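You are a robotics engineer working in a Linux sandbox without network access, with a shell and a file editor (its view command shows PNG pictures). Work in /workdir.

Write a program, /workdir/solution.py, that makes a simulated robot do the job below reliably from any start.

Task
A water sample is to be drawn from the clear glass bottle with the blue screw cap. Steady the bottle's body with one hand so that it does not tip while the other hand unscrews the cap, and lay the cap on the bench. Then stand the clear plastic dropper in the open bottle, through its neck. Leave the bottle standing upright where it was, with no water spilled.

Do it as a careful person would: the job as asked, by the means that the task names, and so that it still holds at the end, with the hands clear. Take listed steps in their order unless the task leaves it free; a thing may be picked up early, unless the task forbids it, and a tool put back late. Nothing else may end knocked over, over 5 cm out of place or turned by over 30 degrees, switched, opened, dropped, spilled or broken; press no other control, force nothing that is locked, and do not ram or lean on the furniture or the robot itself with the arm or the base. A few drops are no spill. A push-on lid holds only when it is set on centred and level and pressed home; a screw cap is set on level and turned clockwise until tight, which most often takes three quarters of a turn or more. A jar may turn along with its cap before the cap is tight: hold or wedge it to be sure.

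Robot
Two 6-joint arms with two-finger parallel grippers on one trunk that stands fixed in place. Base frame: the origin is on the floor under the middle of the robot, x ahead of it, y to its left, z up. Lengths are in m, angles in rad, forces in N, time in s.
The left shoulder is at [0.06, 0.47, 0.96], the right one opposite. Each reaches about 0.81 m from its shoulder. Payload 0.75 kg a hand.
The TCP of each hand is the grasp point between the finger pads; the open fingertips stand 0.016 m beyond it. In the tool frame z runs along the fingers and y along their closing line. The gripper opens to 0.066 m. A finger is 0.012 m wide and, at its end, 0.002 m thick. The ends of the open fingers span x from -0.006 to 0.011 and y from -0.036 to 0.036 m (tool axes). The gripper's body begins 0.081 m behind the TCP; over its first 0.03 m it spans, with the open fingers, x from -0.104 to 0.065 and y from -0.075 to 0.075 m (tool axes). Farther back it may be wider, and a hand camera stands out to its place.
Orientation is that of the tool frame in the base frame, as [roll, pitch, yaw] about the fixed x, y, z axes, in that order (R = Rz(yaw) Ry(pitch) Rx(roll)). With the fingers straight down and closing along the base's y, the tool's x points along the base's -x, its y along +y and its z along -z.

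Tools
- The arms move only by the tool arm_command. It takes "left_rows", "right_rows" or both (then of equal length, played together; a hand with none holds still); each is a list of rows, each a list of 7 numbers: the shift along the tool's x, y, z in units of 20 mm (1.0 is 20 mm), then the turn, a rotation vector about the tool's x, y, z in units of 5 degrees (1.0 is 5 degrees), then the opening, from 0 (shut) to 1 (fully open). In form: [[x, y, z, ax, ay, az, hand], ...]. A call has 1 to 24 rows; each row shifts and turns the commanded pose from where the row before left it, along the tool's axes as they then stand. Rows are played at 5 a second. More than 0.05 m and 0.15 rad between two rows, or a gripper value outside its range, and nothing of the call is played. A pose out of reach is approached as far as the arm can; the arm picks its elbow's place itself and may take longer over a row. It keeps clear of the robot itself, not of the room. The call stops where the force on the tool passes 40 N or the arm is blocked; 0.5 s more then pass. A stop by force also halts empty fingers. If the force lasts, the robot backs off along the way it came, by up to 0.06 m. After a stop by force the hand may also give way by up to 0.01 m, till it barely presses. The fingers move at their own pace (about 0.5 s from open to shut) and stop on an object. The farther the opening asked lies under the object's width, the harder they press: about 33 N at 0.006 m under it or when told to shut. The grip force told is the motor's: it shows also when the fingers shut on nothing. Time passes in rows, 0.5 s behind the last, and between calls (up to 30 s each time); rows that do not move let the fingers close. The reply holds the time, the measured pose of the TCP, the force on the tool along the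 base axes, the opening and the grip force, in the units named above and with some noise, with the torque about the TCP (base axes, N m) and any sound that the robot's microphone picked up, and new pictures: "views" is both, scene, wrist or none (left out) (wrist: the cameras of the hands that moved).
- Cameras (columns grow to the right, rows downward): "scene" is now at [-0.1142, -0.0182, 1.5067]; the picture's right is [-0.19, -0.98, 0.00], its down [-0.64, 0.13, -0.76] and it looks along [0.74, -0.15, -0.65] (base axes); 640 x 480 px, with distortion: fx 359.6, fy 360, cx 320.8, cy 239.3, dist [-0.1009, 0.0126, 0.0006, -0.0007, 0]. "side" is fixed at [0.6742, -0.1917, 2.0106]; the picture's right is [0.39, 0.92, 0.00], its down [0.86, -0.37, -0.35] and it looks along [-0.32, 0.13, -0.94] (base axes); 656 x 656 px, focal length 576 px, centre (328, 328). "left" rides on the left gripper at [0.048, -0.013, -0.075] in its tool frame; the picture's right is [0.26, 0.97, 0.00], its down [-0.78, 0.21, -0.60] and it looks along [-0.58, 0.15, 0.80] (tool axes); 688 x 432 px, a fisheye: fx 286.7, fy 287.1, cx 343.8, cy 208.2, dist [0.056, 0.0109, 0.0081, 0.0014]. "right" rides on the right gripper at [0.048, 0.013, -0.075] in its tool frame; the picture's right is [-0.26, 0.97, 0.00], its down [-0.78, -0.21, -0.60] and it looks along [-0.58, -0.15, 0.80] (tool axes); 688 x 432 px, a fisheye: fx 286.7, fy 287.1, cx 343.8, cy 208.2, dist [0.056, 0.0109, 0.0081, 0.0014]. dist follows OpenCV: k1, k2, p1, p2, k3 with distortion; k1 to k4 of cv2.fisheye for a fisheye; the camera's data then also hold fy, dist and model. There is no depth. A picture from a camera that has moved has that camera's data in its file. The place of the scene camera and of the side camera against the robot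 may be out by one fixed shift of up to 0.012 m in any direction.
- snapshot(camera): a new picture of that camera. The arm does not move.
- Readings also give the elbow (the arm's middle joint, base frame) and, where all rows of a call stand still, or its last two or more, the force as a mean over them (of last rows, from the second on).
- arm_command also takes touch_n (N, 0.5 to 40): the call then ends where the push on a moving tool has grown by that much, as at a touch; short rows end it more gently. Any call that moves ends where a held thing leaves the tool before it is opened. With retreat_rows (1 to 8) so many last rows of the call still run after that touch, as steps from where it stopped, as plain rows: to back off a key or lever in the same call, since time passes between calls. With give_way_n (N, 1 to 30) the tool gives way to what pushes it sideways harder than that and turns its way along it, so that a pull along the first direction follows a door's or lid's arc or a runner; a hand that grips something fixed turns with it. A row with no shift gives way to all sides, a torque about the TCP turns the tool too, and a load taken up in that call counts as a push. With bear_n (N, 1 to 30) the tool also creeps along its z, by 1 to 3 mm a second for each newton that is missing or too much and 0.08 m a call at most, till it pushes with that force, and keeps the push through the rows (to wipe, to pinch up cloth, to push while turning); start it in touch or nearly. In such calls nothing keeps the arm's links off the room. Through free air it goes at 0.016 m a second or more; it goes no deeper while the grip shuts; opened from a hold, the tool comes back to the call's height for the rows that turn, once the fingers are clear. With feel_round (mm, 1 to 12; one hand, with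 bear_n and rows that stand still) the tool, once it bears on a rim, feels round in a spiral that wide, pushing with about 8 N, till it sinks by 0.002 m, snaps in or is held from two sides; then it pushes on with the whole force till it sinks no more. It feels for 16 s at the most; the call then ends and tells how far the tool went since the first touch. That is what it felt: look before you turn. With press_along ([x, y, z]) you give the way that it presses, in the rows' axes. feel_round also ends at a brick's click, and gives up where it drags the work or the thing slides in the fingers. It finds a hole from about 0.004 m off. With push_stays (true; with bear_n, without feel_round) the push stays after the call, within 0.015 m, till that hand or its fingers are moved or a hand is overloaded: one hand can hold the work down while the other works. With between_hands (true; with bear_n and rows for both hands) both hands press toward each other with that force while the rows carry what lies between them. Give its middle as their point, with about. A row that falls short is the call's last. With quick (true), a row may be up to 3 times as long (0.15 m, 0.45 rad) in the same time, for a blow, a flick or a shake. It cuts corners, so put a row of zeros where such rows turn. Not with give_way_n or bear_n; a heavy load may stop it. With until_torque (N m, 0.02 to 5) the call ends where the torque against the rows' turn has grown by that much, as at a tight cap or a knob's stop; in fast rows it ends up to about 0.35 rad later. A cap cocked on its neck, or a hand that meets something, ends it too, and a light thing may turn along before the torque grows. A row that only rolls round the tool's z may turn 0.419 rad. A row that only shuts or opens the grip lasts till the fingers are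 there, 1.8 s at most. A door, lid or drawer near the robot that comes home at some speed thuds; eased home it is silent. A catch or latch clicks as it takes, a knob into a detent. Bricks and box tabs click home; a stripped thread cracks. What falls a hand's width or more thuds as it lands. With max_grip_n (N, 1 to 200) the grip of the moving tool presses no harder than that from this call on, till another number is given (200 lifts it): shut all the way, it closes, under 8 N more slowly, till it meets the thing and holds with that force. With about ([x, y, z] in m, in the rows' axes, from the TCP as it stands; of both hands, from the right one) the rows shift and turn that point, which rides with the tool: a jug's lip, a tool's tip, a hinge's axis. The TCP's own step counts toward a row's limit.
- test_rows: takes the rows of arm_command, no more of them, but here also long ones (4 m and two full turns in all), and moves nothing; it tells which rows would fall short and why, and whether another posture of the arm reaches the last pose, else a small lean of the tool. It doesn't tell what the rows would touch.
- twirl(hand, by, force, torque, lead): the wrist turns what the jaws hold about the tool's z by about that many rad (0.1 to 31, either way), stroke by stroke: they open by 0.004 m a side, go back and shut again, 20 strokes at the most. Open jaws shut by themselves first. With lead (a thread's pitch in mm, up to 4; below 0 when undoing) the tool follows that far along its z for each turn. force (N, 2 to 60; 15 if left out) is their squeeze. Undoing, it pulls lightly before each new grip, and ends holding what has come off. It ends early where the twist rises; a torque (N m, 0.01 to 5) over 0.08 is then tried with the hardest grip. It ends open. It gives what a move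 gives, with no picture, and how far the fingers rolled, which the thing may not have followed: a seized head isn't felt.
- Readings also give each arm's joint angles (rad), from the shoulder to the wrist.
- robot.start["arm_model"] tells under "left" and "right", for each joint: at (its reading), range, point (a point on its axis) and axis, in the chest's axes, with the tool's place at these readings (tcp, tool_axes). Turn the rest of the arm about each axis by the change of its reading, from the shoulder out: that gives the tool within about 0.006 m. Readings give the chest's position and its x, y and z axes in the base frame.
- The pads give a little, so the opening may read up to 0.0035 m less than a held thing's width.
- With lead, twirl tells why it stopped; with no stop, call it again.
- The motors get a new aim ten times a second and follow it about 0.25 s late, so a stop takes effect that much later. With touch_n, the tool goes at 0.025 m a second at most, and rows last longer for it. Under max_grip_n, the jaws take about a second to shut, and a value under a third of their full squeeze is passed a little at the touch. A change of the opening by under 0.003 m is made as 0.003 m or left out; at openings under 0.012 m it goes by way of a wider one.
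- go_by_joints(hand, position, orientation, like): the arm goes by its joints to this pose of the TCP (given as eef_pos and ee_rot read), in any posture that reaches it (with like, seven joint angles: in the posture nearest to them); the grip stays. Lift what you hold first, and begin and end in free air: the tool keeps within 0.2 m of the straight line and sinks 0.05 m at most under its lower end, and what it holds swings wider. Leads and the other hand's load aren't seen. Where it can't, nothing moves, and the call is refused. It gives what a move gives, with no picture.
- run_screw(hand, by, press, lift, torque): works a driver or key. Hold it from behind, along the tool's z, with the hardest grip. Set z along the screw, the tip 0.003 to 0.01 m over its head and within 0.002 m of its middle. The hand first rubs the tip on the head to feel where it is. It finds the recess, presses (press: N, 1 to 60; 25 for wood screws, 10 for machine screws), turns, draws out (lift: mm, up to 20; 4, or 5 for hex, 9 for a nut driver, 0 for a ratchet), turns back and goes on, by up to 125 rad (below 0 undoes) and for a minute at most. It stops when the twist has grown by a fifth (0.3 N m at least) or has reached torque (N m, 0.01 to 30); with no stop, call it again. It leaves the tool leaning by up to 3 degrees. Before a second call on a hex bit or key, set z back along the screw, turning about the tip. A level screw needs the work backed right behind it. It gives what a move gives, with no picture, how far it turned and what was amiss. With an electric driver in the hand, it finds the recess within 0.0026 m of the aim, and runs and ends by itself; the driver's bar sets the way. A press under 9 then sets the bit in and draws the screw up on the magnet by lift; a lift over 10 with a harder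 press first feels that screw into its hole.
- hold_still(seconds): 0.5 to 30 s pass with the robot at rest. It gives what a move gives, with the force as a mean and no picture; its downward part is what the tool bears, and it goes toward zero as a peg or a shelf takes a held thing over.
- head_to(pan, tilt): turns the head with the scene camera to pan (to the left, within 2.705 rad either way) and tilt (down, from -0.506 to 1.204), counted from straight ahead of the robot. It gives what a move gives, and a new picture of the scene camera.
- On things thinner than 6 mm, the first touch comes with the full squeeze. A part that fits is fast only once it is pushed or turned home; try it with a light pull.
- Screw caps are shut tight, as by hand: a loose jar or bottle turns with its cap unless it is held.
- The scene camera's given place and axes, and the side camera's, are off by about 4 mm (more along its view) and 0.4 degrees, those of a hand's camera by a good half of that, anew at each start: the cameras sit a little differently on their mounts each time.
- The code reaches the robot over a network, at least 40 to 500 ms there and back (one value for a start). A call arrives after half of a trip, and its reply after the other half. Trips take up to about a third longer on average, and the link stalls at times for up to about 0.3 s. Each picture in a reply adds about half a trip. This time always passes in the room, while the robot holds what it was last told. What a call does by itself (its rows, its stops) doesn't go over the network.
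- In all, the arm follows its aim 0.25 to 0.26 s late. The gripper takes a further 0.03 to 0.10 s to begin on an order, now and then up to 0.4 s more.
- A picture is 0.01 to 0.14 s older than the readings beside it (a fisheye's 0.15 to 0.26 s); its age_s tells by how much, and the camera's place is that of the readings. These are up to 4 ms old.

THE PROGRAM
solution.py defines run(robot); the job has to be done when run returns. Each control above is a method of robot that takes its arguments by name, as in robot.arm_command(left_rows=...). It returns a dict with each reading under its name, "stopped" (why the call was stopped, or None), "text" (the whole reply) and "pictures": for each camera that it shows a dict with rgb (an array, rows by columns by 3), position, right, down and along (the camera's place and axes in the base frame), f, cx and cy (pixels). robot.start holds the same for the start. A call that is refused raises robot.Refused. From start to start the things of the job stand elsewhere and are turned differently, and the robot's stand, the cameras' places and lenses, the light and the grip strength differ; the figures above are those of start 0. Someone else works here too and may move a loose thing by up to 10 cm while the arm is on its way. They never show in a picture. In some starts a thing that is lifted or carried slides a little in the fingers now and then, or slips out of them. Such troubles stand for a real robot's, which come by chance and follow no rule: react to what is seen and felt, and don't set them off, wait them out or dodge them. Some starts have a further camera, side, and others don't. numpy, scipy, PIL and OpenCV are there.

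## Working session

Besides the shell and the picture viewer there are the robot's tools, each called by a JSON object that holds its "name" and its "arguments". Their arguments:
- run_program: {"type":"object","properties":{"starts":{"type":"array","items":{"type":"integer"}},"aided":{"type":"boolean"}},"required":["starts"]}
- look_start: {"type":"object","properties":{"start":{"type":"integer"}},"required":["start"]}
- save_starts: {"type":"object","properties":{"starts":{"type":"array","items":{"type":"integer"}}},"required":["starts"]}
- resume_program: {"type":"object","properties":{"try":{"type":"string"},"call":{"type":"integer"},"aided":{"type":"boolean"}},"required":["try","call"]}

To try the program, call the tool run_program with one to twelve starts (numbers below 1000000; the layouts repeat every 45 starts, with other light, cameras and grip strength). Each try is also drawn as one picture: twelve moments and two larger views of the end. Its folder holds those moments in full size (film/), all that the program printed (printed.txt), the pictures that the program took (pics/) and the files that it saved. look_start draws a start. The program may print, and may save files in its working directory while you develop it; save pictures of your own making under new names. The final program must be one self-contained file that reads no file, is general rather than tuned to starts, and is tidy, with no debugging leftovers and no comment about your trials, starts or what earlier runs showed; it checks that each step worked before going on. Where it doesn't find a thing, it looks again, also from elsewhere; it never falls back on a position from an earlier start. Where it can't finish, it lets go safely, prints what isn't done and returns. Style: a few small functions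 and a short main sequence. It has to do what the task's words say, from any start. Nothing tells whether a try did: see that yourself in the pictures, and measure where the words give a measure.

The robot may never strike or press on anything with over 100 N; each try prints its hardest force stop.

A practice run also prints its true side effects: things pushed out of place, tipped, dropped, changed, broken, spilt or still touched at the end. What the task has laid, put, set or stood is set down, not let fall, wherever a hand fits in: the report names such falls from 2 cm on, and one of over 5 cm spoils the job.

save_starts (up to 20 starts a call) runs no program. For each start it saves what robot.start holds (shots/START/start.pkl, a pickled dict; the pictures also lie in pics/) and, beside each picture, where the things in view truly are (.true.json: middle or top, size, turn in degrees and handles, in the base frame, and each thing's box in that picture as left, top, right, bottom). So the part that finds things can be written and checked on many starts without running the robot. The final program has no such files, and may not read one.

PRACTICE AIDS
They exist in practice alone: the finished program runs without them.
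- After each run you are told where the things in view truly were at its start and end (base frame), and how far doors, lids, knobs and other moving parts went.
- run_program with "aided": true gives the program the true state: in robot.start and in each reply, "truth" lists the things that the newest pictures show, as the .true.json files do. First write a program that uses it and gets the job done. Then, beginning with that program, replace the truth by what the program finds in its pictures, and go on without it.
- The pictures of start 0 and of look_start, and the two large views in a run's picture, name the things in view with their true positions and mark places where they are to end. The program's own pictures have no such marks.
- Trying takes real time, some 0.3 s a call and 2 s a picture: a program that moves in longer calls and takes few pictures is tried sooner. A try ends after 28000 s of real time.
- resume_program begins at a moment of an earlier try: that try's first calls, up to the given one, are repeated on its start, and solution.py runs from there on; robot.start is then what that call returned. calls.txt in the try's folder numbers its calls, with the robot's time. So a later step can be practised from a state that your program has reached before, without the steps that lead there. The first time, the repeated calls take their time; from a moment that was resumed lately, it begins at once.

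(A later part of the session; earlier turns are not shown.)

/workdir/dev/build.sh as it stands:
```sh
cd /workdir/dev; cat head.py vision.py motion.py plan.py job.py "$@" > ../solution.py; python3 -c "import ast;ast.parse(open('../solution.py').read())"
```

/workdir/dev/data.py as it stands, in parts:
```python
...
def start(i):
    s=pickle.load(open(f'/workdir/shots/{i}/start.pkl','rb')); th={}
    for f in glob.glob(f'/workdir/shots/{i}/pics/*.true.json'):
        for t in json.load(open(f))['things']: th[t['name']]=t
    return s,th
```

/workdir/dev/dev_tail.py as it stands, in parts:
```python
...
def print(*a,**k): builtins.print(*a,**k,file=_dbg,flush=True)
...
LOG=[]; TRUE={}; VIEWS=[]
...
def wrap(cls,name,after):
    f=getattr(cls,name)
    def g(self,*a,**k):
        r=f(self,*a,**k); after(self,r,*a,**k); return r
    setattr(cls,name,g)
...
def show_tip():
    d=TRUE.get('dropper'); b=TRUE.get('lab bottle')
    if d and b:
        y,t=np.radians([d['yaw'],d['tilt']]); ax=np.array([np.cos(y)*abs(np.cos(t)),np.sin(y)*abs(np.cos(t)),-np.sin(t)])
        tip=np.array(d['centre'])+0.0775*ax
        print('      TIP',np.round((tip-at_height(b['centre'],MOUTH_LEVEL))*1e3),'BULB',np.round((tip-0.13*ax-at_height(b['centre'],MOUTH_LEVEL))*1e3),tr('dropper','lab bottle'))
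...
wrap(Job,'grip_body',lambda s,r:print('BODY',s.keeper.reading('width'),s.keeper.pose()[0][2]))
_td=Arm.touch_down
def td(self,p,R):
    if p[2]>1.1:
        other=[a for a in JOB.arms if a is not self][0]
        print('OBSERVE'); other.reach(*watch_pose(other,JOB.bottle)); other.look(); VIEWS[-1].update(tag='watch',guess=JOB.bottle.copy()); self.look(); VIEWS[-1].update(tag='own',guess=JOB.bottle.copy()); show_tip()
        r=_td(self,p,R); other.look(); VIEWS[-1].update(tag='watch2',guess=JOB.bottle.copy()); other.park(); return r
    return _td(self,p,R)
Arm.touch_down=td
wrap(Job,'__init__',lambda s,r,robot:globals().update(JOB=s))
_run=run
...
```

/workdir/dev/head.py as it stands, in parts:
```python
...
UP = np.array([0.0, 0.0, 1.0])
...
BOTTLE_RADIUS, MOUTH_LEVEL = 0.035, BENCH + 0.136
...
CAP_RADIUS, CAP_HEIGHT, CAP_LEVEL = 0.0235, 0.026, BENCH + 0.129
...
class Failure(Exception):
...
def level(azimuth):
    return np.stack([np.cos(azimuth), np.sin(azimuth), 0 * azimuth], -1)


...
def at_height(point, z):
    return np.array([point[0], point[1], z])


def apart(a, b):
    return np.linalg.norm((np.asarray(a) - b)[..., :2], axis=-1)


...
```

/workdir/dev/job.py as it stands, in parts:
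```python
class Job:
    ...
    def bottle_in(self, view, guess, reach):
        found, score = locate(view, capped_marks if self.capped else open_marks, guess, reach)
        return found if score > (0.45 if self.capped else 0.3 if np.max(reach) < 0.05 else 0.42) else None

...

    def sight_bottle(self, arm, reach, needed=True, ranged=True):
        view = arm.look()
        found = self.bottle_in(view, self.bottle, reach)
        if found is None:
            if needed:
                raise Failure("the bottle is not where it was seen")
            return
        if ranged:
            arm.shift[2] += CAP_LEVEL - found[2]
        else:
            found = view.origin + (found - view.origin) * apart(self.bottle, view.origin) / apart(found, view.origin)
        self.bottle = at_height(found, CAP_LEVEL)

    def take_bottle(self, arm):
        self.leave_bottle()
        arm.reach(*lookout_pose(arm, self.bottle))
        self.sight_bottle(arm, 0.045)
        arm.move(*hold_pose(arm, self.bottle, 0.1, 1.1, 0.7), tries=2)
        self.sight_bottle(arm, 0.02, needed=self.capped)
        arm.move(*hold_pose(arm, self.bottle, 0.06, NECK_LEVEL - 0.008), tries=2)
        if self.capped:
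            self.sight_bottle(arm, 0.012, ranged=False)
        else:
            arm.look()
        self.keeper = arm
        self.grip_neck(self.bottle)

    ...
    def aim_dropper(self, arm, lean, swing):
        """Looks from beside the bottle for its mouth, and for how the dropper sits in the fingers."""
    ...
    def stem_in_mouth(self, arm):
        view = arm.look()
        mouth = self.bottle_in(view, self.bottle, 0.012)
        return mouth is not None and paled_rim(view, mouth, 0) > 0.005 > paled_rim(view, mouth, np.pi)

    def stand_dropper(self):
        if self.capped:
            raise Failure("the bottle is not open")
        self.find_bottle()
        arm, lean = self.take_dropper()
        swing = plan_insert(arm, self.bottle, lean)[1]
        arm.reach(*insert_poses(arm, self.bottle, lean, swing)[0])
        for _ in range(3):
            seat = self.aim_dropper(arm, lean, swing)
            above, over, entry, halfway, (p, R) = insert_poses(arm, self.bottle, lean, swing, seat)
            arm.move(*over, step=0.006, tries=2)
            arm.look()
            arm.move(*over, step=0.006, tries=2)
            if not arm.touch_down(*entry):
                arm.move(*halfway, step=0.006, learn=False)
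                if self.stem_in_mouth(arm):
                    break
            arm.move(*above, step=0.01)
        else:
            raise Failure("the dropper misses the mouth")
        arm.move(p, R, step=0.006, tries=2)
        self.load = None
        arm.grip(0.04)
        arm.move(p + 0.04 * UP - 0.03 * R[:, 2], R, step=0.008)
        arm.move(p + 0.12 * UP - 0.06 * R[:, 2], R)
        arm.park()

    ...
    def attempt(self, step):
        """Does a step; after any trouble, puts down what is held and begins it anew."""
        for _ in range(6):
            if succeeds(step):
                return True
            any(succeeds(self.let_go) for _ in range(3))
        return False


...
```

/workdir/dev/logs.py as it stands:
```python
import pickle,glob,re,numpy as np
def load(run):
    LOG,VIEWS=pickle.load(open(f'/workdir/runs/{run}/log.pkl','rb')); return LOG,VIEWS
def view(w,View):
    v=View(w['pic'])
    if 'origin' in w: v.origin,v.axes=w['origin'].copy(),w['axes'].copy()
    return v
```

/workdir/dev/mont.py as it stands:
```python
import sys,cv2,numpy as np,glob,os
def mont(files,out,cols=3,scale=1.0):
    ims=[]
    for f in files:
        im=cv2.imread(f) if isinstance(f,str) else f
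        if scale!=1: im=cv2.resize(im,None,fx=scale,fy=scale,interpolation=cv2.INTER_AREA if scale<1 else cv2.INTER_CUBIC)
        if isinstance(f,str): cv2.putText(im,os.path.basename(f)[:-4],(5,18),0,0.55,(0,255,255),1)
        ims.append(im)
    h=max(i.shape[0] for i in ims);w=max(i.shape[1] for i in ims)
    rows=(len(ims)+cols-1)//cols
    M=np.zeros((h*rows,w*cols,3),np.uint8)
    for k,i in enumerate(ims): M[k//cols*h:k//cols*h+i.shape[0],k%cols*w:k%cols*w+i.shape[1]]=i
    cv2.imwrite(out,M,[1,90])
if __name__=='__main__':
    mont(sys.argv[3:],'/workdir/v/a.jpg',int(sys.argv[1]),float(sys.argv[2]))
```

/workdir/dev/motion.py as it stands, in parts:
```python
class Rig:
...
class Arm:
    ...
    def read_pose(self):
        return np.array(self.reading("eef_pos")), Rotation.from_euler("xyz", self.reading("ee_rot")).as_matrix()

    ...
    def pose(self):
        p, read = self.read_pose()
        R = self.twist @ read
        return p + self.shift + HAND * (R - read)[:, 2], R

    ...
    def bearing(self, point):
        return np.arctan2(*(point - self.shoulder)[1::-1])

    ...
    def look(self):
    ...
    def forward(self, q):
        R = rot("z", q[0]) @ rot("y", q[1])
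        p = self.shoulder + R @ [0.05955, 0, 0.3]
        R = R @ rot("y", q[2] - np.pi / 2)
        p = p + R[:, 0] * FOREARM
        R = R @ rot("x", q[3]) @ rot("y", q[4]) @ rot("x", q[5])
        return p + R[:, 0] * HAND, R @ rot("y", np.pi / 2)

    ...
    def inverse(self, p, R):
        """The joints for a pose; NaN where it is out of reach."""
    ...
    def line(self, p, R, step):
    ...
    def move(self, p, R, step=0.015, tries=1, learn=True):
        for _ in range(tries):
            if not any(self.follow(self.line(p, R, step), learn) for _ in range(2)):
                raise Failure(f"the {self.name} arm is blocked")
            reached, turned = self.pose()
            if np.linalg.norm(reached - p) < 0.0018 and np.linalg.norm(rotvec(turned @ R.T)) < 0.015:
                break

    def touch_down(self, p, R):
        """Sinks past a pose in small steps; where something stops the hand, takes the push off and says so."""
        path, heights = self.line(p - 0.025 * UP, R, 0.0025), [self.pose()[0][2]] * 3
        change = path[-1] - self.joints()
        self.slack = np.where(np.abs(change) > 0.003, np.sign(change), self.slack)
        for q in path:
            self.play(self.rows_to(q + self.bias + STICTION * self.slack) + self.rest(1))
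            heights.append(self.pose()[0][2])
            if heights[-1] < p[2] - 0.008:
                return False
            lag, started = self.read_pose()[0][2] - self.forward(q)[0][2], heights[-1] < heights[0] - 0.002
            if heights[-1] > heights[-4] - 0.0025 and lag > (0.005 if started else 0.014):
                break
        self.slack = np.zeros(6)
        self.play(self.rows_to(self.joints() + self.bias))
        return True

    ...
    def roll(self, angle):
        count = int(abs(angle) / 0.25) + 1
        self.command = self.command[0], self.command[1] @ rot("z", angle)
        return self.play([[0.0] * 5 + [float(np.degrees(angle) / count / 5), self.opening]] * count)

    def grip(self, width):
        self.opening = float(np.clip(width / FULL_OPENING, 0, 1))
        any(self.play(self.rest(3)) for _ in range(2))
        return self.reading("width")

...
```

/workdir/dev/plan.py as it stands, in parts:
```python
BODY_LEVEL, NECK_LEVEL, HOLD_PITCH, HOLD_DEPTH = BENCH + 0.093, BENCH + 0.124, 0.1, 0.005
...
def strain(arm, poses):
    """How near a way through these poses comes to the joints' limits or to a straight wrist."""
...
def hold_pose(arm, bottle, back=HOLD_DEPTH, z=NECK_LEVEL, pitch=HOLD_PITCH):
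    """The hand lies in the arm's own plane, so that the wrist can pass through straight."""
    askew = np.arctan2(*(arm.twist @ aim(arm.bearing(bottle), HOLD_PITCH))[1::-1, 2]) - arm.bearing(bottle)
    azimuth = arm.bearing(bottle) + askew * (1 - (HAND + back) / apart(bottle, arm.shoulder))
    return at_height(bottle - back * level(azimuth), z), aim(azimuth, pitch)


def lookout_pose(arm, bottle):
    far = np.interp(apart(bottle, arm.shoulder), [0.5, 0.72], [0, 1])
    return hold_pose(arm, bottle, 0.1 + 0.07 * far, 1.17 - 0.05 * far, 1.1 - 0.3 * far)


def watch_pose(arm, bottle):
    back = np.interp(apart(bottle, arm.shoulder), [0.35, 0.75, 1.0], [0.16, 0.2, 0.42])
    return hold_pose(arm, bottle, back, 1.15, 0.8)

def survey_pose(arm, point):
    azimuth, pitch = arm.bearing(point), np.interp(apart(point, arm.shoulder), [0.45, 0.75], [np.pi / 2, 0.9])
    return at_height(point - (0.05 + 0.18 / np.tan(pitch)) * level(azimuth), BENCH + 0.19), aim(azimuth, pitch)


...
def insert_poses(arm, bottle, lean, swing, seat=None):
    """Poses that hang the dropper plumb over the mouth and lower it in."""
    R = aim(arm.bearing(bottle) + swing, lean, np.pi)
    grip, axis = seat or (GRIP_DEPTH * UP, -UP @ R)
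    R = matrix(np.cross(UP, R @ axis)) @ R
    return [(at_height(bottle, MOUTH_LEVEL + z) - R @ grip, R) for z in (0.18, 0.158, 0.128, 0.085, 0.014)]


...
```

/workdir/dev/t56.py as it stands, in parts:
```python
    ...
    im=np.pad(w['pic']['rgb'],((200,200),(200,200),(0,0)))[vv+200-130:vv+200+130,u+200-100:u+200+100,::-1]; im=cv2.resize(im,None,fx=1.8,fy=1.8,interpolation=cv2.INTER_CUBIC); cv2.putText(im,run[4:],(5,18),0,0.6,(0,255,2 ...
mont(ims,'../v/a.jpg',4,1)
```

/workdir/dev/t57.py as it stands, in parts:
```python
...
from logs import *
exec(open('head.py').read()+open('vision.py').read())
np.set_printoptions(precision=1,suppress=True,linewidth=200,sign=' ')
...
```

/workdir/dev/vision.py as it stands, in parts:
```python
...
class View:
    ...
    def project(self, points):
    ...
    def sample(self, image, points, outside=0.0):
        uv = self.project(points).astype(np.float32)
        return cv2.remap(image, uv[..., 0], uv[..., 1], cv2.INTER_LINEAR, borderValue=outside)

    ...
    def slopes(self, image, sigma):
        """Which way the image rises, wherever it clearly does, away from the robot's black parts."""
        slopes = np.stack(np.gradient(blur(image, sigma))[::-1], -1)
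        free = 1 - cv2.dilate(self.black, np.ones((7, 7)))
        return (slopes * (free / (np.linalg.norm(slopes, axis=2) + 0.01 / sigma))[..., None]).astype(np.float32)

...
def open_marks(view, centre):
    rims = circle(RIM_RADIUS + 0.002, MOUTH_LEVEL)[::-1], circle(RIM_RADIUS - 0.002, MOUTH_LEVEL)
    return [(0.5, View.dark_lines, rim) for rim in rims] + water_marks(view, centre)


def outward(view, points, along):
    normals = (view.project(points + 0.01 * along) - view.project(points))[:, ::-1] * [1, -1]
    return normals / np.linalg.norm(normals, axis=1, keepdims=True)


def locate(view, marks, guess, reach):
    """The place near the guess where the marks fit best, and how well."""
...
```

```bash
cd /workdir; grep -n "locate\|Trouble" runs/018_start44/dbg.txt | cut -c1-100; grep -B8 -A8 "STOP" runs/018_start26/dbg.txt | cut -c1-170; echo; grep -h "locate" runs/01[678]_*/dbg.txt | awk '{print $2}' | sort -n | head -40 | tr '\n' ' '
```

```text
1:   locate 0.80 [0.591 0.115 1.038]
7:   locate 0.71 [0.576 0.108 1.035]
10:   locate 0.86 [0.574 0.106 1.043]
13:   locate 0.65 [0.572 0.108 1.039]
63:   locate 0.75 [ 0.419 -0.147  1.035]
66:   locate 0.76 [ 0.411 -0.147  1.044]
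94:Trouble: what the left hand held has slipped out.
114:   locate 0.53 [ 0.466 -0.087  1.039]
117:   locate 0.34 [ 0.455 -0.092  1.041]
120:   locate 0.23 [ 0.459 -0.095  1.037]
129:Trouble: the bottle slid in the fingers.
135:   locate 0.50 [ 0.467 -0.088  1.04 ]
138:   locate 0.30 [ 0.458 -0.096  1.04 ]
139:Trouble: the bottle is not where it was seen.
143:   locate 0.50 [ 0.467 -0.088  1.041]
146:   locate 0.32 [ 0.459 -0.094  1.038]
149:   locate 0.24 [ 0.459 -0.096  1.037]
180:   locate 0.44 [0.592 0.117 1.038]
181:   locate 0.45 [0.592 0.117 1.038]
239:   locate 0.59 [0.571 0.11  1.039]
242:   locate 0.50 [0.572 0.108 1.036]
246:   locate 0.84 [0.571 0.11  1.038]
261:   locate 0.46 [0.573 0.109 1.037]
273:   locate 0.42 [0.597 0.117 1.035]
[142]   bottle [ 0.515 -0.152  1.039] mount [ 0.124  2.95  -0.122] shift -1.5 twist [-3.4  0.8  2.7] lab bottle [0.526, -0.157, 0.978] yaw -145.0 tilt 0;
[144] r mv [ 0.467 -0.187  1.024] err [ 0.1  1.  -1.8] [ 0.  -0.1  0.2] w 0.0659 F [ 0 -1  7] b [  1 -15  -1   0  -7   2] t 249.3
[146]   r grip 0.066 -> 0.0659
[147] r mv [ 0.512 -0.155  1.035] err [1.1 0.4 0.7] [0.2 0.1 0.1] w 0.0659 F [-10  -8   0] b [  3 -16   5   9 -10  -9] t 253.5
[148]   r grip 0.000 -> 0.0359
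[149]      ~~ lab bottle [0.527, -0.157, 0.978] -> [0.526, -0.158, 0.989] -145.0 0
[150] r mv [ 0.511 -0.152  1.054] err [-1.3  0.8  0.8] [ 0.  -0.   0.3] w 0.0355 F [  1   0 -12] b [  3 -21  -2  15 -14 -10] t 258.1
[151]      ~~ lab bottle [0.526, -0.156, 0.997] -> [0.551, -0.146, 0.978] -148.0 0
[151] STOP arm_command stopped in row 7 (right hand): the held thing left the tool; the commanded pose is now the
Trouble: what the right hand held has slipped out.
[152]   r grip 0.066 -> 0.0659
[153] r mv [ 0.493 -0.174  1.049] err [-2.  -0.  14.5] [ 1.5 -1.6 -0.5] w 0.0659 F [13  8 -3] b [ -5   1  -2 -15   2   8] t 264.8
[154] r mv [ 0.447 -0.213  1.128] err [ 2.3 -6.2 -2.4] [-0.8 -0.4 -1.3] w 0.0659 F [-10  -7  -8] b [ -2   5 -13  15   6 -15] t 267.5
[155] r travel [ 0.303 -0.49   1.156]  w 0.0659 F [ -9   1 -10] b [ 15   0 -12 -15  10  15] t 272.1
      dq [-26.   5.  -1.  33.  -4. -35.]
   locate 0.48 [ 0.564 -0.16   1.037]
[157] r travel [ 0.45  -0.224  1.149]  w 0.0659 F [-8 -6 -5] b [  0   3 -16  -2   9   3] t 277.2

0.08 0.09 0.09 0.10 0.10 0.10 0.11 0.11 0.11 0.11 0.12 0.12 0.13 0.14 0.16 0.16 0.16 0.17 0.17 0.17 0.17 0.17 0.17 0.18 0.18 0.19 0.21 0.21 0.22 0.22 0.23 0.23 0.24 0.24 0.25 0.26 0.27 0.27 0.27 0.27 
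```

```bash
cd /workdir/dev; cat > t60.py <<'E'
import sys,glob,re,time
from logs import *
exec(open('head.py').read()+open('vision.py').read())
np.set_printoptions(precision=2,suppress=True,linewidth=200,sign=' ')
from mont import mont
ims=[]
for path in sorted(glob.glob('/workdir/runs/01[678]_*')):
    run=path.split('/')[-1]; LOG,V=load(run)
    for w in V:
        k=w['known']
        if 'origin' not in w or 'cap' not in k or w.get('tag') or w['width']<0.06: continue
        b=at_height(k['lab bottle']['centre'],CAP_LEVEL)
        if apart(k['cap']['centre'],b)<0.03 or w['pose'][0][2]<1.09 or w['pose'][1][2,2]<-0.95: continue
        if np.linalg.norm(w['pose'][0]-b)>0.24: continue
        ax=w['pose'][1][:,2]; d=b-w['pose'][0]
        if abs(np.cross(ax[:2]/np.linalg.norm(ax[:2]),d[:2]))>0.03: continue
        v=view(w,View); m,sc=locate(v,open_marks,b,0.045)
        el=np.degrees(np.arctan2(v.origin[2]-MOUTH_LEVEL,apart(v.origin,b)))
        parts=[]
        for weight,image,outline in open_marks(v,m):
            sl=v.slopes(image(v),0.8); nrm=outward(v,m+outline,np.roll(outline,-1,0)-np.roll(outline,1,0))
            parts.append(-(v.sample(sl,(m+outline)[None])*nrm).sum(2).mean())
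        side=np.cross(UP,ax); side/=np.linalg.norm(side)
        nulls=[locate(v,open_marks,b+s*0.1*side,0.045)[1] for s in (-1,1)]
        print(run[4:].ljust(8),run[:3],w['n'],'z %.2f el %.0f'%(w['pose'][0][2],el),'sc %.2f'%sc,np.array(parts),'null',np.array(nulls),np.round((m-b)*1e3))
        if sc<0.42 and w['pose'][0][2]>1.108:
            u,vv=v.project(b-0.04*UP).astype(int); im=np.pad(w['pic']['rgb'],((200,200),(200,200),(0,0)))[vv+200-120:vv+200+120,u+200-110:u+200+110,::-1][::-1,::-1]; im=cv2.resize(im,None,fx=1.6,fy=1.6); cv2.putText(im,run[4:]+' %.2f'%sc,(5,18),0,0.6,(0,255,255),2); ims.append(im)
mont(ims[:12],'../v/a.jpg',4,1)
E
python3 t60.py 2>&1 | grep -v Warn
```

```text
  if abs(np.cross(ax[:2]/np.linalg.norm(ax[:2]),d[:2]))>0.03: continue
start11  016 102 z 1.16 el 45 sc 0.76 [ 0.85  0.81  0.62] null [ 0.25  0.1 ] [-5.  7.  1.]
start11  016 105 z 1.09 el 18 sc 0.34 [ 0.36  0.24  0.42] null [ 0.19  0.17] [-4.  5.  2.]
start11  016 122 z 1.17 el 44 sc 0.77 [ 0.82  0.83  0.65] null [ 0.2   0.09] [-8.  3. -1.]
start11  016 125 z 1.09 el 18 sc 0.39 [ 0.39  0.36  0.43] null [ 0.2   0.24] [-1.  7.  1.]
start2   016 98 z 1.16 el 43 sc 0.78 [ 0.86  0.86  0.64] null [ 0.11  0.12] [-6. 11.  0.]
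start2   016 101 z 1.10 el 19 sc 0.42 [ 0.43  0.48  0.34] null [ 0.11  0.25] [  4.  12.   0.]
start20  016 101 z 1.16 el 48 sc 0.74 [ 0.82  0.79  0.6 ] null [ 0.02  0.08] [-3. -9.  1.]
start20  016 104 z 1.10 el 19 sc 0.30 [ 0.41  0.14  0.36] null [ 0.14  0.16] [ -2. -12.  -2.]
start24  016 86 z 1.14 el 28 sc 0.34 [ 0.32  0.39  0.3 ] null [ 0.1   0.08] [-9. 17. -0.]
start24  016 89 z 1.10 el 21 sc 0.31 [ 0.26  0.36] null [ 0.17  0.16] [-17.  10.   2.]
start26  016 107 z 1.16 el 44 sc 0.75 [ 0.84  0.83  0.58] null [ 0.23  0.1 ] [-16.   6.  -1.]
start26  016 110 z 1.10 el 19 sc 0.39 [ 0.29  0.49] null [ 0.22  0.27] [-8.  7. 10.]
start26  016 127 z 1.17 el 44 sc 0.74 [ 0.79  0.83  0.59] null [ 0.26  0.1 ] [-17.   4.  -7.]
start26  016 130 z 1.10 el 18 sc 0.39 [ 0.4   0.45  0.33] null [ 0.25  0.27] [-9.  6. -2.]
start28  016 100 z 1.16 el 44 sc 0.74 [ 0.79  0.78  0.64] null [ 0.06  0.11] [ 0.  8.  2.]
start28  016 103 z 1.10 el 20 sc 0.40 [ 0.42  0.38] null [ 0.14  0.28] [ 1.  6.  2.]
start31  017 101 z 1.16 el 46 sc 0.74 [ 0.83  0.83  0.57] null [ 0.23  0.07] [-6.  5. -0.]
start31  017 104 z 1.10 el 19 sc 0.35 [ 0.41  0.3   0.36] null [ 0.18  0.15] [ 9. 12. -2.]
start32  017 109 z 1.16 el 46 sc 0.71 [ 0.82  0.85  0.48] null [ 0.25  0.08] [-7. -1.  2.]
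start32  017 112 z 1.09 el 18 sc 0.38 [ 0.44  0.38  0.32] null [ 0.25  0.31] [ 1.  4.  2.]
start34  017 101 z 1.14 el 30 sc 0.50 [ 0.57  0.54  0.4 ] null [ 0.13  0.07] [ 4.  1. -0.]
start34  017 103 z 1.10 el 20 sc 0.47 [ 0.55  0.39] null [ 0.18  0.07] [ 1. -3.  6.]
start36  017 103 z 1.10 el 18 sc 0.24 [ 0.37  0.2   0.17] null [ 0.14  0.12] [-1. -6. -2.]
start38  017 103 z 1.16 el 44 sc 0.75 [ 0.85  0.85  0.53] null [ 0.21  0.2 ] [-6.  4.  2.]
start38  017 106 z 1.09 el 18 sc 0.26 [ 0.27  0.2   0.3 ] null [ 0.16  0.19] [14. -6. -7.]
start39  017 106 z 1.16 el 43 sc 0.73 [ 0.85  0.83  0.53] null [ 0.11  0.2 ] [ 4.  6. -2.]
start39  017 109 z 1.10 el 19 sc 0.24 [ 0.34  0.19  0.2 ] null [ 0.14  0.21] [ 7. -1.  2.]
start40  017 107 z 1.16 el 45 sc 0.75 [ 0.82  0.85  0.59] null [ 0.08  0.21] [-5. -1.  1.]
start40  017 110 z 1.10 el 18 sc 0.34 [ 0.46  0.31  0.25] null [ 0.14  0.31] [ 4.  5. -0.]
start11  018 105 z 1.16 el 45 sc 0.76 [ 0.84  0.81  0.63] null [ 0.2   0.11] [-6.  5.  2.]
start11  018 108 z 1.09 el 18 sc 0.35 [ 0.36  0.22  0.46] null [ 0.25  0.16] [-3.  5.  1.]
start26  018 104 z 1.16 el 44 sc 0.73 [ 0.82  0.84  0.54] null [ 0.17  0.08] [-17.   5.  -1.]
start26  018 107 z 1.10 el 17 sc 0.36 [ 0.37  0.39  0.3 ] null [ 0.27  0.28] [-5.  8.  2.]
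start26  018 139 z 1.15 el 37 sc 0.67 [ 0.76  0.76  0.49] null [ 0.16  0.11] [-8.  6. -2.]
start26  018 142 z 1.09 el 18 sc 0.22 [ 0.23  0.15  0.29] null [ 0.16  0.27] [-3. 10. -3.]
start26  018 158 z 1.15 el 34 sc 0.59 [ 0.62  0.65  0.49] null [ 0.16  0.16] [-8.  7. -2.]
start26  018 161 z 1.09 el 18 sc 0.30 [ 0.4   0.26  0.25] null [ 0.21  0.26] [-8.  6. -1.]
start36  018 108 z 1.10 el 18 sc 0.32 [ 0.36  0.28] null [ 0.24  0.12] [-6. -3.  0.]
start44  018 106 z 1.13 el 24 sc 0.34 [ 0.29  0.33  0.39] null [ 0.11  0.15] [ 7. -8.  2.]
start44  018 109 z 1.10 el 19 sc 0.27 [ 0.2   0.34] null [ 0.14  0.14] [-11.  18.  -9.]
start44  018 139 z 1.12 el 22 sc 0.30 [ 0.23  0.23  0.44] null [ 0.12  0.12] [  8. -12.   1.]
start44  018 144 z 1.12 el 23 sc 0.32 [ 0.2   0.31  0.43] null [ 0.1   0.07] [ 7. -7.  0.]
start44  018 147 z 1.10 el 20 sc 0.32 [ 0.38  0.25] null [ 0.13  0.15] [ 4. -5.  0.]
start46  018 106 z 1.10 el 19 sc 0.40 [ 0.29  0.47  0.43] null [ 0.19  0.15] [ 9.  6.  3.]
start46  018 136 z 1.10 el 19 sc 0.40 [ 0.44  0.26  0.49] null [ 0.2   0.15] [ 9.  5.  3.]
start50  018 103 z 1.17 el 45 sc 0.71 [ 0.79  0.78  0.55] null [ 0.08  0.24] [ 6. -2. -0.]
start50  018 106 z 1.10 el 19 sc 0.31 [ 0.37  0.31  0.25] null [ 0.11  0.28] [ 13.   2.   0.]
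start51  018 112 z 1.14 el 28 sc 0.31 [ 0.09  0.29  0.54] null [ 0.12  0.09] [-2.  6.  4.]
start51  018 114 z 1.10 el 18 sc 0.33 [ 0.37  0.18  0.44] null [ 0.21  0.16] [-1.  6. -2.]
start52  018 120 z 1.14 el 31 sc 0.50 [ 0.57  0.63  0.3 ] null [ 0.16  0.09] [  6.  12.   0.]
start52  018 123 z 1.10 el 20 sc 0.33 [ 0.5   0.34  0.16] null [ 0.19  0.13] [ 2.  7. -2.]
```

```bash
cd /workdir; for d in runs/01[5678]_*; do a=$(grep -n "~~ dropper" $d/dbg.txt | head -1); p=$(grep -n "PICKED" $d/dbg.txt | head -1 | cut -d: -f1); b=$(grep -n "BODY" $d/dbg.txt | head -1 | cut -d: -f1); n=$(echo $a | cut -d: -f1); if [ -n "$n" ] && [ -n "$p" ] && [ $((p-n)) -gt 3 ]; then echo "$d body $b picked $p | $a" | cut -c1-160; fi; done
```

```text
runs/015_start10 body 47 picked 292 | 240:[222]      ~~ dropper [0.447, -0.224, 0.917] -> [0.5, -0.219, 0.917] -137.0 0
runs/015_start21 body 64 picked 188 | 147:[128]      ~~ dropper [0.421, -0.106, 0.917] -> [0.375, -0.073, 0.915] -78.0 88
runs/016_start2 body 63 picked 190 | 153:[139]      ~~ dropper [0.499, -0.015, 0.917] -> [0.569, -0.054, 0.917] 34.0 18
runs/016_start23 body 39 picked 148 | 114:[105]      ~~ dropper [0.373, -0.118, 0.917] -> [0.304, -0.157, 0.914] 84.0 126
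runs/016_start28 body 65 picked 199 | 162:[143]      ~~ dropper [0.395, -0.042, 0.917] -> [0.344, -0.077, 0.915] -31.0 90
runs/017_start31 body 76 picked 221 | 181:[149]      ~~ dropper [0.359, 0.072, 0.917] -> [0.313, 0.107, 0.917] 95.0 36
runs/017_start34 body 74 picked 227 | 190:[146]      ~~ dropper [0.357, -0.111, 0.917] -> [0.409, -0.153, 0.914] -115.0 135
runs/017_start39 body 73 picked 218 | 179:[149]      ~~ dropper [0.458, 0.042, 0.917] -> [0.543, 0.007, 0.917] -171.0 18
runs/018_start46 body 45 picked 187 | 159:[176]      ~~ dropper [0.416, -0.122, 0.917] -> [0.414, -0.144, 0.917] 158.0 5
```

```bash
cd /workdir/dev && python3 - <<'E'
def sub(f,a,b):
    s=open(f).read(); assert s.count(a)==1,(f,a,s.count(a)); open(f,'w').write(s.replace(a,b))
sub('motion.py','''self.line(p - 0.025 * UP, R, 0.0025), [self.pose()[0][2]] * 3''','''self.line(p - 0.025 * UP, R, 0.0025), []''')
sub('motion.py','''            lag, started = self.read_pose()[0][2] - self.forward(q)[0][2], heights[-1] < heights[0] - 0.002
            if heights[-1] > heights[-4] - 0.0025 and lag > (0.005 if started else 0.014):
''','''            if len(heights) >= 6 and heights[-1] > heights[-4] - 0.0013:
''')
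s=open('plan.py').read()
sub('plan.py',s[s.index('def lookout_pose'):s.index('def survey_pose')],'''def lookout_pose(arm, bottle):
    distance = apart(bottle, arm.shoulder)
    far = np.interp(distance, [0.5, 0.72], [0, 1])
    return hold_pose(arm, bottle, max(0.1 + 0.1 * far, distance - 0.52), 1.17 + 0.04 * far, 1.1 - 0.2 * far)


''')
sub('plan.py','''for z in (0.18, 0.158, 0.128, 0.085, 0.014)]''','''for z in (0.18, 0.158, 0.093, 0.014)]''')
sub('job.py','''        arm.move(*hold_pose(arm, self.bottle, 0.1, 1.1, 0.7), tries=2)
        self.sight_bottle(arm, 0.02, needed=self.capped)
        arm.move(*hold_pose(arm, self.bottle, 0.06, NECK_LEVEL - 0.008), tries=2)
        if self.capped:
            self.sight_bottle(arm, 0.012, ranged=False)
        else:
            arm.look()
''','''        for back, z, pitch, reach in ((0.1, 1.1, 0.7, 0.02), (0.06, NECK_LEVEL - 0.008, HOLD_PITCH, 0.012)):
            arm.move(*hold_pose(arm, self.bottle, back, z, pitch), tries=2)
            if self.capped:
                self.sight_bottle(arm, reach)
            else:
                arm.look()
''')
s=open('job.py').read()
sub('job.py',s[s.index('    def sight_bottle'):s.index('    def take_bottle')],'''    def sight_bottle(self, arm, reach):
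        """From above, the bottle also tells the hand's true height; from its own level, only the way to it."""
        view = arm.look()
        found = self.bottle_in(view, self.bottle, reach)
        if found is None:
            raise Failure("the bottle is not where it was seen")
        if view.origin[2] > MOUTH_LEVEL + 0.02:
            arm.shift[2] += CAP_LEVEL - found[2]
        else:
            found = view.origin + (found - view.origin) * apart(self.bottle, view.origin) / apart(found, view.origin)
        self.bottle = at_height(found, CAP_LEVEL)

''')
s=open('job.py').read()
sub('job.py',s[s.index('        for _ in range(3):\n            seat'):s.index('        arm.move(p, R, step=0.006, tries=2)\n        self.load = None')],'''        for short in (0.004, 0.01, -0.002):
            seat = self.aim_dropper(arm, lean, swing)
            target = self.bottle - short * level(arm.bearing(self.bottle) + swing)
            above, over, halfway, (p, R) = insert_poses(arm, target, lean, swing, seat)
            arm.move(*over, step=0.006, tries=2)
            arm.look()
            arm.move(*over, step=0.006, tries=2)
            if not arm.touch_down(*halfway) and self.stem_in_mouth(arm):
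                break
            arm.move(*above, step=0.01)
        else:
            raise Failure("the dropper misses the mouth")
''')
sub('job.py','for _ in range(6):','for _ in range(8):')
s=open('dev_tail.py').read()
sub('dev_tail.py',s[s.index('_td=Arm.touch_down'):s.index("wrap(Job,'__init__'")],'''_td=Arm.touch_down
def td(self,p,R):
    if p[2]>1.1: show_tip()
    return _td(self,p,R)
Arm.touch_down=td
''')
sub('dev_tail.py',"tip=np.array(d['centre'])+0.0775*ax","tip=np.array(d['centre'])+0.0775*ax")
E
cat > faults.py <<'E'

rng=np.random.default_rng()
ONCE=set()
def first(k):
    if k in ONCE: return False
    ONCE.add(k); return True
_lay=Job.lay_cap
def lay(self):
    if self.load and first('cap'):
        arm=self.load[0]; p,R=arm.pose(); s=rng.uniform(0.3,1); q,R1=self.load[1][0]
        arm.move(p+s*(q-p),R1); print('FAULT drop cap',s)
        try: arm.grip(0.055)
        finally: arm.grip(0)
    return _lay(self)
Job.lay_cap=lay
_aim=Job.aim_dropper
def aimd(self,arm,lean,swing):
    r=_aim(self,arm,lean,swing)
    if first('aim'):
        e=rng.uniform(0.012,0.021)*level(np.array(rng.uniform(0,6.28))); print('FAULT aim',e*1e3); self.bottle=self.bottle+e
    return r
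Job.aim_dropper=aimd
_bi=Job.bottle_in; COUNT={'b':0,'d':0}
def bi(self,view,*a):
    if not self.capped and not view.fisheye and COUNT['b']<8: COUNT['b']+=1; print('FAULT head blind to bottle'); return None
    return _bi(self,view,*a)
Job.bottle_in=bi
_di=Job.dropper_in
def di(self,view,*a,**k):
    if not self.capped and not view.fisheye and COUNT['d']<8: COUNT['d']+=1; print('FAULT head blind to dropper'); return None
    return _di(self,view,*a,**k)
Job.dropper_in=di
E
sh build.sh dev_tail.py faults.py; cat > t55.py <<'E'
import pickle,json,glob
exec(open('head.py').read()+open('vision.py').read()+open('motion.py').read()+open('plan.py').read())
np.set_printoptions(precision=2,suppress=True)
class R_: pass
r=R_(); r.start=pickle.load(open('/workdir/shots/0/start.pkl','rb')); rig=Rig(r); arms=[Arm(rig,'left'),Arm(rig,'right')]
a=arms[0]
for D in np.arange(0.35,0.81,0.05):
    b=at_height(a.shoulder+D*level(np.array(-0.6)),CAP_LEVEL); p,R=lookout_pose(a,b); c=p+R@[0.048,0,-0.075]
    print(round(D,2),a.inverse(p,R),strain(a,[(p,R)]),np.degrees(np.arctan2(c[2]-MOUTH_LEVEL,apart(c,b))),[round((p+R@[0.048,0,-0.075])[2],3) for p,R in (hold_pose(a,b,0.1,1.1,0.7),hold_pose(a,b,0.06,NECK_LEVEL-0.008))])
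E
python3 t55.py
```

```text
0.35 [-0.6  -0.6   1.81  0.    1.47 -0.  ] 1.9279730711505445e-18 43.719714074575 [np.float64(1.112), np.float64(0.986)]
0.4 [-0.6  -0.45  1.71  0.    1.41 -0.  ] 1.9418189775880483e-18 43.719714074575 [np.float64(1.112), np.float64(0.986)]
0.45 [-0.6  -0.29  1.58  0.    1.38  0.  ] 1.9516866087931612e-18 43.71971407457501 [np.float64(1.112), np.float64(0.986)]
0.5 [-0.6  -0.13  1.42  0.    1.38 -0.  ] 1.9525092678334895e-18 43.719714074575 [np.float64(1.112), np.float64(0.986)]
0.55 [-0.6  -0.06  1.32 -0.    1.36  0.  ] 6.571711745692597e-19 40.913577816370704 [np.float64(1.112), np.float64(0.986)]
0.6 [-0.6   0.02  1.22 -0.    1.34 -0.  ] 2.229991866790326e-18 38.54686405689027 [np.float64(1.112), np.float64(0.986)]
0.65 [-0.6   0.1   1.1  -0.    1.33  0.  ] 8.924479398498745e-18 36.52972683813595 [np.float64(1.112), np.float64(0.986)]
0.7 [-0.6   0.18  0.97  0.    1.33  0.  ] 3.793674953795708e-18 34.79399165707864 [np.float64(1.112), np.float64(0.986)]
0.75 [-0.6   0.22  0.91 -0.    1.34  0.  ] 1.0016935717729594e-17 31.547394374527034 [np.float64(1.112), np.float64(0.986)]
0.8 [-0.6   0.22  0.91 -0.    1.34  0.  ] 1.5722973551181584e-17 27.908285944023657 [np.float64(1.112), np.float64(0.986)]
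```

{"name": "run_program", "arguments": {"starts": [53,54,55,56,57,58,59,60,61,62], "aided": true}}

```text
start 53: the program ran to its end; ended at 523 s after 272 calls; force stops 0; side effects: none; picture: runs/019_start53/film.png
truly, at the start (base frame, m): lab bottle middle [0.521, 0.074, 0.978], turned 135.0 degrees; dropper middle [0.376, 0.081, 0.917], turned 50.0 degrees; bench scale tare button middle [0.584, 0.495, 0.929], slid to -0.0 (shut 0.0, open 0.002); nail brush middle [0.63, 0.28, 0.927], turned 0.0 degrees; sampling spoon middle [0.636, 0.374, 0.914], turned 5.0 degrees; bench scale middle [0.67, 0.55, 0.919], turned -90.0 degrees
truly, at the end (base frame, m): lab bottle middle [0.528, 0.08, 0.978], turned 131.0 degrees; dropper middle [0.526, 0.08, 0.992], turned 150.0 degrees; bench scale tare button middle [0.584, 0.495, 0.929], slid to -0.0 (shut 0.0, open 0.002); nail brush middle [0.63, 0.28, 0.927], turned 0.0 degrees; sampling spoon middle [0.636, 0.374, 0.914], turned 5.0 degrees; bench scale middle [0.67, 0.55, 0.919], turned -90.0 degrees
truly, parts that move: bench scale tare button slides from 0 (shut) to 2 (open) mm: -0 at the start, -0 to -0 on the way, -0 at the end

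start 54: the program ran to its end; ended at 440 s after 277 calls; force stops 0; side effects: none; picture: runs/019_start54/film.png
truly, at the start (base frame, m): lab bottle middle [0.578, -0.128, 0.978], turned 83.0 degrees; dropper middle [0.413, -0.124, 0.917], turned -61.0 degrees; bench scale tare button middle [0.534, 0.495, 0.929], slid to -0.0 (shut 0.0, open 0.002); sampling spoon middle [0.586, 0.374, 0.914], turned 5.0 degrees; bench scale middle [0.62, 0.55, 0.919], turned -90.0 degrees; nail brush middle [0.58, 0.28, 0.927], turned 0.0 degrees; soil core middle [0.562, 0.742, 0.939], turned -91.0 degrees
truly, at the end (base frame, m): lab bottle middle [0.576, -0.128, 0.978], turned 81.0 degrees; dropper middle [0.567, -0.132, 0.992], turned -133.0 degrees; bench scale tare button middle [0.534, 0.495, 0.929], slid to -0.0 (shut 0.0, open 0.002); sampling spoon middle [0.586, 0.374, 0.914], turned 5.0 degrees; bench scale middle [0.62, 0.55, 0.919], turned -90.0 degrees; nail brush middle [0.58, 0.28, 0.927], turned 0.0 degrees; soil core middle [0.562, 0.742, 0.939], turned -91.0 degrees
truly, parts that move: bench scale tare button slides from 0 (shut) to 2 (open) mm: -0 at the start, -0 to -0 on the way, -0 at the end

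start 55: the program ran to its end; ended at 519 s after 248 calls; force stops 0; side effects: none; picture: runs/019_start55/film.png
truly, at the start (base frame, m): lab bottle middle [0.451, -0.039, 0.978], turned 29.0 degrees; dropper middle [0.447, -0.224, 0.917], turned -136.0 degrees; bench scale tare button middle [0.584, 0.495, 0.929], slid to -0.0 (shut 0.0, open 0.002); nail brush middle [0.63, 0.28, 0.927], turned 0.0 degrees; sampling spoon middle [0.636, 0.374, 0.914], turned 5.0 degrees; bench scale middle [0.67, 0.55, 0.919], turned -90.0 degrees
truly, at the end (base frame, m): lab bottle middle [0.453, -0.051, 0.978], turned 28.0 degrees; dropper middle [0.419, -0.181, 0.917], turned 128.0 degrees; bench scale tare button middle [0.584, 0.495, 0.929], slid to -0.0 (shut 0.0, open 0.002); cap middle [0.556, -0.256, 0.923], turned 128.0 degrees; sampling spoon middle [0.636, 0.374, 0.914], turned 5.0 degrees; nail brush middle [0.63, 0.28, 0.927], turned 0.0 degrees; bench scale middle [0.67, 0.55, 0.919], turned -90.0 degrees
truly, parts that move: bench scale tare button slides from 0 (shut) to 2 (open) mm: -0 at the start, -0 to -0 on the way, -0 at the end

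start 56: the program ran to its end; ended at 393 s after 250 calls; force stops 0; side effects: none; picture: runs/019_start56/film.png
truly, at the start (base frame, m): lab bottle middle [0.587, -0.114, 0.978], turned 128.0 degrees; dropper middle [0.358, 0.05, 0.917], turned 34.0 degrees; bench scale tare button middle [0.584, 0.345, 0.929], slid to -0.0 (shut 0.0, open 0.002); soil core middle [0.612, 0.592, 0.939], turned -91.0 degrees; soil core middle [0.612, 0.67, 0.939], turned -98.0 degrees; bench scale middle [0.67, 0.4, 0.919], turned -90.0 degrees
truly, at the end (base frame, m): lab bottle middle [0.589, -0.111, 0.978], turned 128.0 degrees; dropper middle [0.583, -0.113, 0.992], turned 81.0 degrees; cap middle [0.394, -0.281, 0.923], turned -93.0 degrees; bench scale tare button middle [0.584, 0.345, 0.929], slid to -0.0 (shut 0.0, open 0.002); soil core middle [0.612, 0.592, 0.939], turned -91.0 degrees; soil core middle [0.612, 0.67, 0.939], turned -98.0 degrees
truly, parts that move: bench scale tare button slides from 0 (shut) to 2 (open) mm: -0 at the start, -0 to -0 on the way, -0 at the end

start 57: the program ran to its end; ended at 493 s after 271 calls; force stops 0; side effects: none; picture: runs/019_start57/film.png
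truly, at the start (base frame, m): lab bottle middle [0.484, -0.215, 0.978], turned -138.0 degrees; dropper middle [0.317, -0.165, 0.917], turned 62.0 degrees; cap middle [0.484, -0.215, 1.039], turned -138.0 degrees; bench scale tare button middle [0.534, 0.445, 0.929], slid to -0.0 (shut 0.0, open 0.002); bench scale middle [0.62, 0.5, 0.919], turned -90.0 degrees; soil core middle [0.562, 0.692, 0.939], turned -91.0 degrees; sampling spoon middle [0.586, 0.324, 0.914], turned 5.0 degrees; nail brush middle [0.58, 0.23, 0.927], turned 0.0 degrees
truly, at the end (base frame, m): lab bottle middle [0.482, -0.214, 0.978], turned -137.0 degrees; dropper middle [0.476, -0.217, 0.992], turned -18.0 degrees; bench scale tare button middle [0.534, 0.445, 0.929], slid to -0.0 (shut 0.0, open 0.002); bench scale middle [0.62, 0.5, 0.919], turned -90.0 degrees; soil core middle [0.562, 0.692, 0.939], turned -91.0 degrees; sampling spoon middle [0.586, 0.324, 0.914], turned 5.0 degrees; nail brush middle [0.58, 0.23, 0.927], turned 0.0 degrees
truly, parts that move: bench scale tare button slides from 0 (shut) to 2 (open) mm: -0 at the start, -0 to -0 on the way, -0 at the end

start 58: the program ran to its end; ended at 440 s after 275 calls; force stops 0; side effects: none; picture: runs/019_start58/film.png
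truly, at the start (base frame, m): lab bottle middle [0.51, 0.031, 0.978], turned 122.0 degrees; dropper middle [0.346, 0.079, 0.917], turned -132.0 degrees; bench scale tare button middle [0.534, 0.595, 0.929], slid to -0.0 (shut 0.0, open 0.002); nail brush middle [0.58, 0.38, 0.927], turned 0.0 degrees; sampling spoon middle [0.586, 0.474, 0.914], turned 5.0 degrees; sponge middle [0.57, 0.28, 0.926]; bench scale middle [0.62, 0.65, 0.919], turned -90.0 degrees
truly, at the end (base frame, m): lab bottle middle [0.514, 0.03, 0.978], turned 123.0 degrees; dropper middle [0.51, 0.037, 0.992], turned -31.0 degrees; nail brush middle [0.58, 0.38, 0.927], turned 0.0 degrees; sampling spoon middle [0.586, 0.474, 0.914], turned 5.0 degrees; sponge middle [0.57, 0.28, 0.926]; bench scale middle [0.62, 0.65, 0.919], turned -90.0 degrees
truly, parts that move: bench scale tare button slides from 0 (shut) to 2 (open) mm: -0 at the start, -0 to -0 on the way, -0 at the end

start 59: the program ran to its end; ended at 305 s after 202 calls; force stops 0; side effects: none; picture: runs/019_start59/film.png
truly, at the start (base frame, m): lab bottle middle [0.43, -0.117, 0.978], turned -125.0 degrees; dropper middle [0.281, 0.016, 0.917], turned -71.0 degrees; bench scale tare button middle [0.534, 0.545, 0.929], slid to -0.0 (shut 0.0, open 0.002); nail brush middle [0.58, 0.33, 0.927], turned 0.0 degrees; cap middle [0.43, -0.117, 1.039], turned -125.0 degrees; sampling spoon middle [0.586, 0.424, 0.914], turned 5.0 degrees; bench scale middle [0.62, 0.6, 0.919], turned -90.0 degrees; sponge middle [0.57, 0.23, 0.926]
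truly, at the end (base frame, m): lab bottle middle [0.428, -0.119, 0.978], turned -123.0 degrees; dropper middle [0.427, -0.12, 0.992], turned 108.0 degrees; bench scale tare button middle [0.534, 0.545, 0.929], slid to -0.0 (shut 0.0, open 0.002); cap middle [0.381, -0.221, 0.923], turned 10.0 degrees; nail brush middle [0.58, 0.33, 0.927], turned 0.0 degrees; sampling spoon middle [0.586, 0.424, 0.914], turned 5.0 degrees; bench scale middle [0.62, 0.6, 0.919], turned -90.0 degrees; sponge middle [0.57, 0.23, 0.926]
truly, parts that move: bench scale tare button slides from 0 (shut) to 2 (open) mm: -0 at the start, -0 to -0 on the way, -0 at the end

start 60: the program ran to its end; ended at 406 s after 234 calls; force stops 0; side effects: none; picture: runs/019_start60/film.png
truly, at the start (base frame, m): lab bottle middle [0.432, -0.058, 0.978], turned -152.0 degrees; dropper middle [0.33, 0.051, 0.917], turned -11.0 degrees; bench scale tare button middle [0.534, 0.495, 0.929], slid to -0.0 (shut 0.0, open 0.002); sampling spoon middle [0.586, 0.374, 0.914], turned 5.0 degrees; bench scale middle [0.62, 0.55, 0.919], turned -90.0 degrees; nail brush middle [0.58, 0.28, 0.927], turned 0.0 degrees; soil core middle [0.562, 0.742, 0.939], turned -91.0 degrees; cap middle [0.432, -0.058, 1.039], turned -152.0 degrees
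truly, at the end (base frame, m): lab bottle middle [0.432, -0.062, 0.978], turned -152.0 degrees; dropper middle [0.43, -0.062, 0.992], turned 134.0 degrees; bench scale tare button middle [0.534, 0.495, 0.929], slid to -0.0 (shut 0.0, open 0.002); cap middle [0.375, -0.194, 0.923], turned -156.0 degrees; bench scale middle [0.62, 0.55, 0.919], turned -90.0 degrees; sampling spoon middle [0.586, 0.374, 0.914], turned 5.0 degrees; nail brush middle [0.58, 0.28, 0.927], turned 0.0 degrees; soil core middle [0.562, 0.742, 0.939], turned -91.0 degrees
truly, parts that move: bench scale tare button slides from 0 (shut) to 2 (open) mm: -0 at the start, -0 to -0 on the way, -0 at the end

start 61: the program ran to its end; ended at 618 s after 338 calls; force stops 0; side effects: lab bottle/cap on the floor; lab bottle/cap was dropped, not set down; picture: runs/019_start61/film.png
truly, at the start (base frame, m): lab bottle middle [0.563, -0.066, 0.978], turned -125.0 degrees; dropper middle [0.431, 0.083, 0.917], turned 93.0 degrees; bench scale tare button middle [0.584, 0.545, 0.929], slid to -0.0 (shut 0.0, open 0.002); nail brush middle [0.63, 0.33, 0.927], turned 0.0 degrees; sampling spoon middle [0.636, 0.424, 0.914], turned 5.0 degrees
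truly, at the end (base frame, m): lab bottle middle [0.571, -0.06, 0.978], turned -127.0 degrees; dropper middle [0.575, -0.06, 0.992], turned 163.0 degrees; bench scale tare button middle [0.584, 0.545, 0.929], slid to -0.0 (shut 0.0, open 0.002); nail brush middle [0.63, 0.33, 0.927], turned 0.0 degrees; sampling spoon middle [0.636, 0.424, 0.914], turned 5.0 degrees
truly, parts that move: bench scale tare button slides from 0 (shut) to 2 (open) mm: -0 at the start, -0 to -0 on the way, -0 at the end

start 62: the program ran to its end; ended at 511 s after 311 calls; force stops 0; side effects: none; picture: runs/019_start62/film.png
truly, at the start (base frame, m): lab bottle middle [0.543, -0.145, 0.978], turned -3.0 degrees; dropper middle [0.483, -0.027, 0.917], turned -45.0 degrees; bench scale tare button middle [0.584, 0.495, 0.929], slid to -0.0 (shut 0.0, open 0.002); cap middle [0.543, -0.145, 1.039], turned -3.0 degrees; nail brush middle [0.63, 0.28, 0.927], turned 0.0 degrees; sampling spoon middle [0.636, 0.374, 0.914], turned 5.0 degrees; bench scale middle [0.67, 0.55, 0.919], turned -90.0 degrees
truly, at the end (base frame, m): lab bottle middle [0.555, -0.137, 0.978], turned -4.0 degrees; dropper middle [0.552, -0.138, 0.992], turned 171.0 degrees; cap middle [0.329, -0.141, 0.923], turned 162.0 degrees
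truly, parts that move: bench scale tare button slides from 0 (shut) to 2 (open) mm: -0 at the start, -0 to -0 on the way, -0 at the end
```

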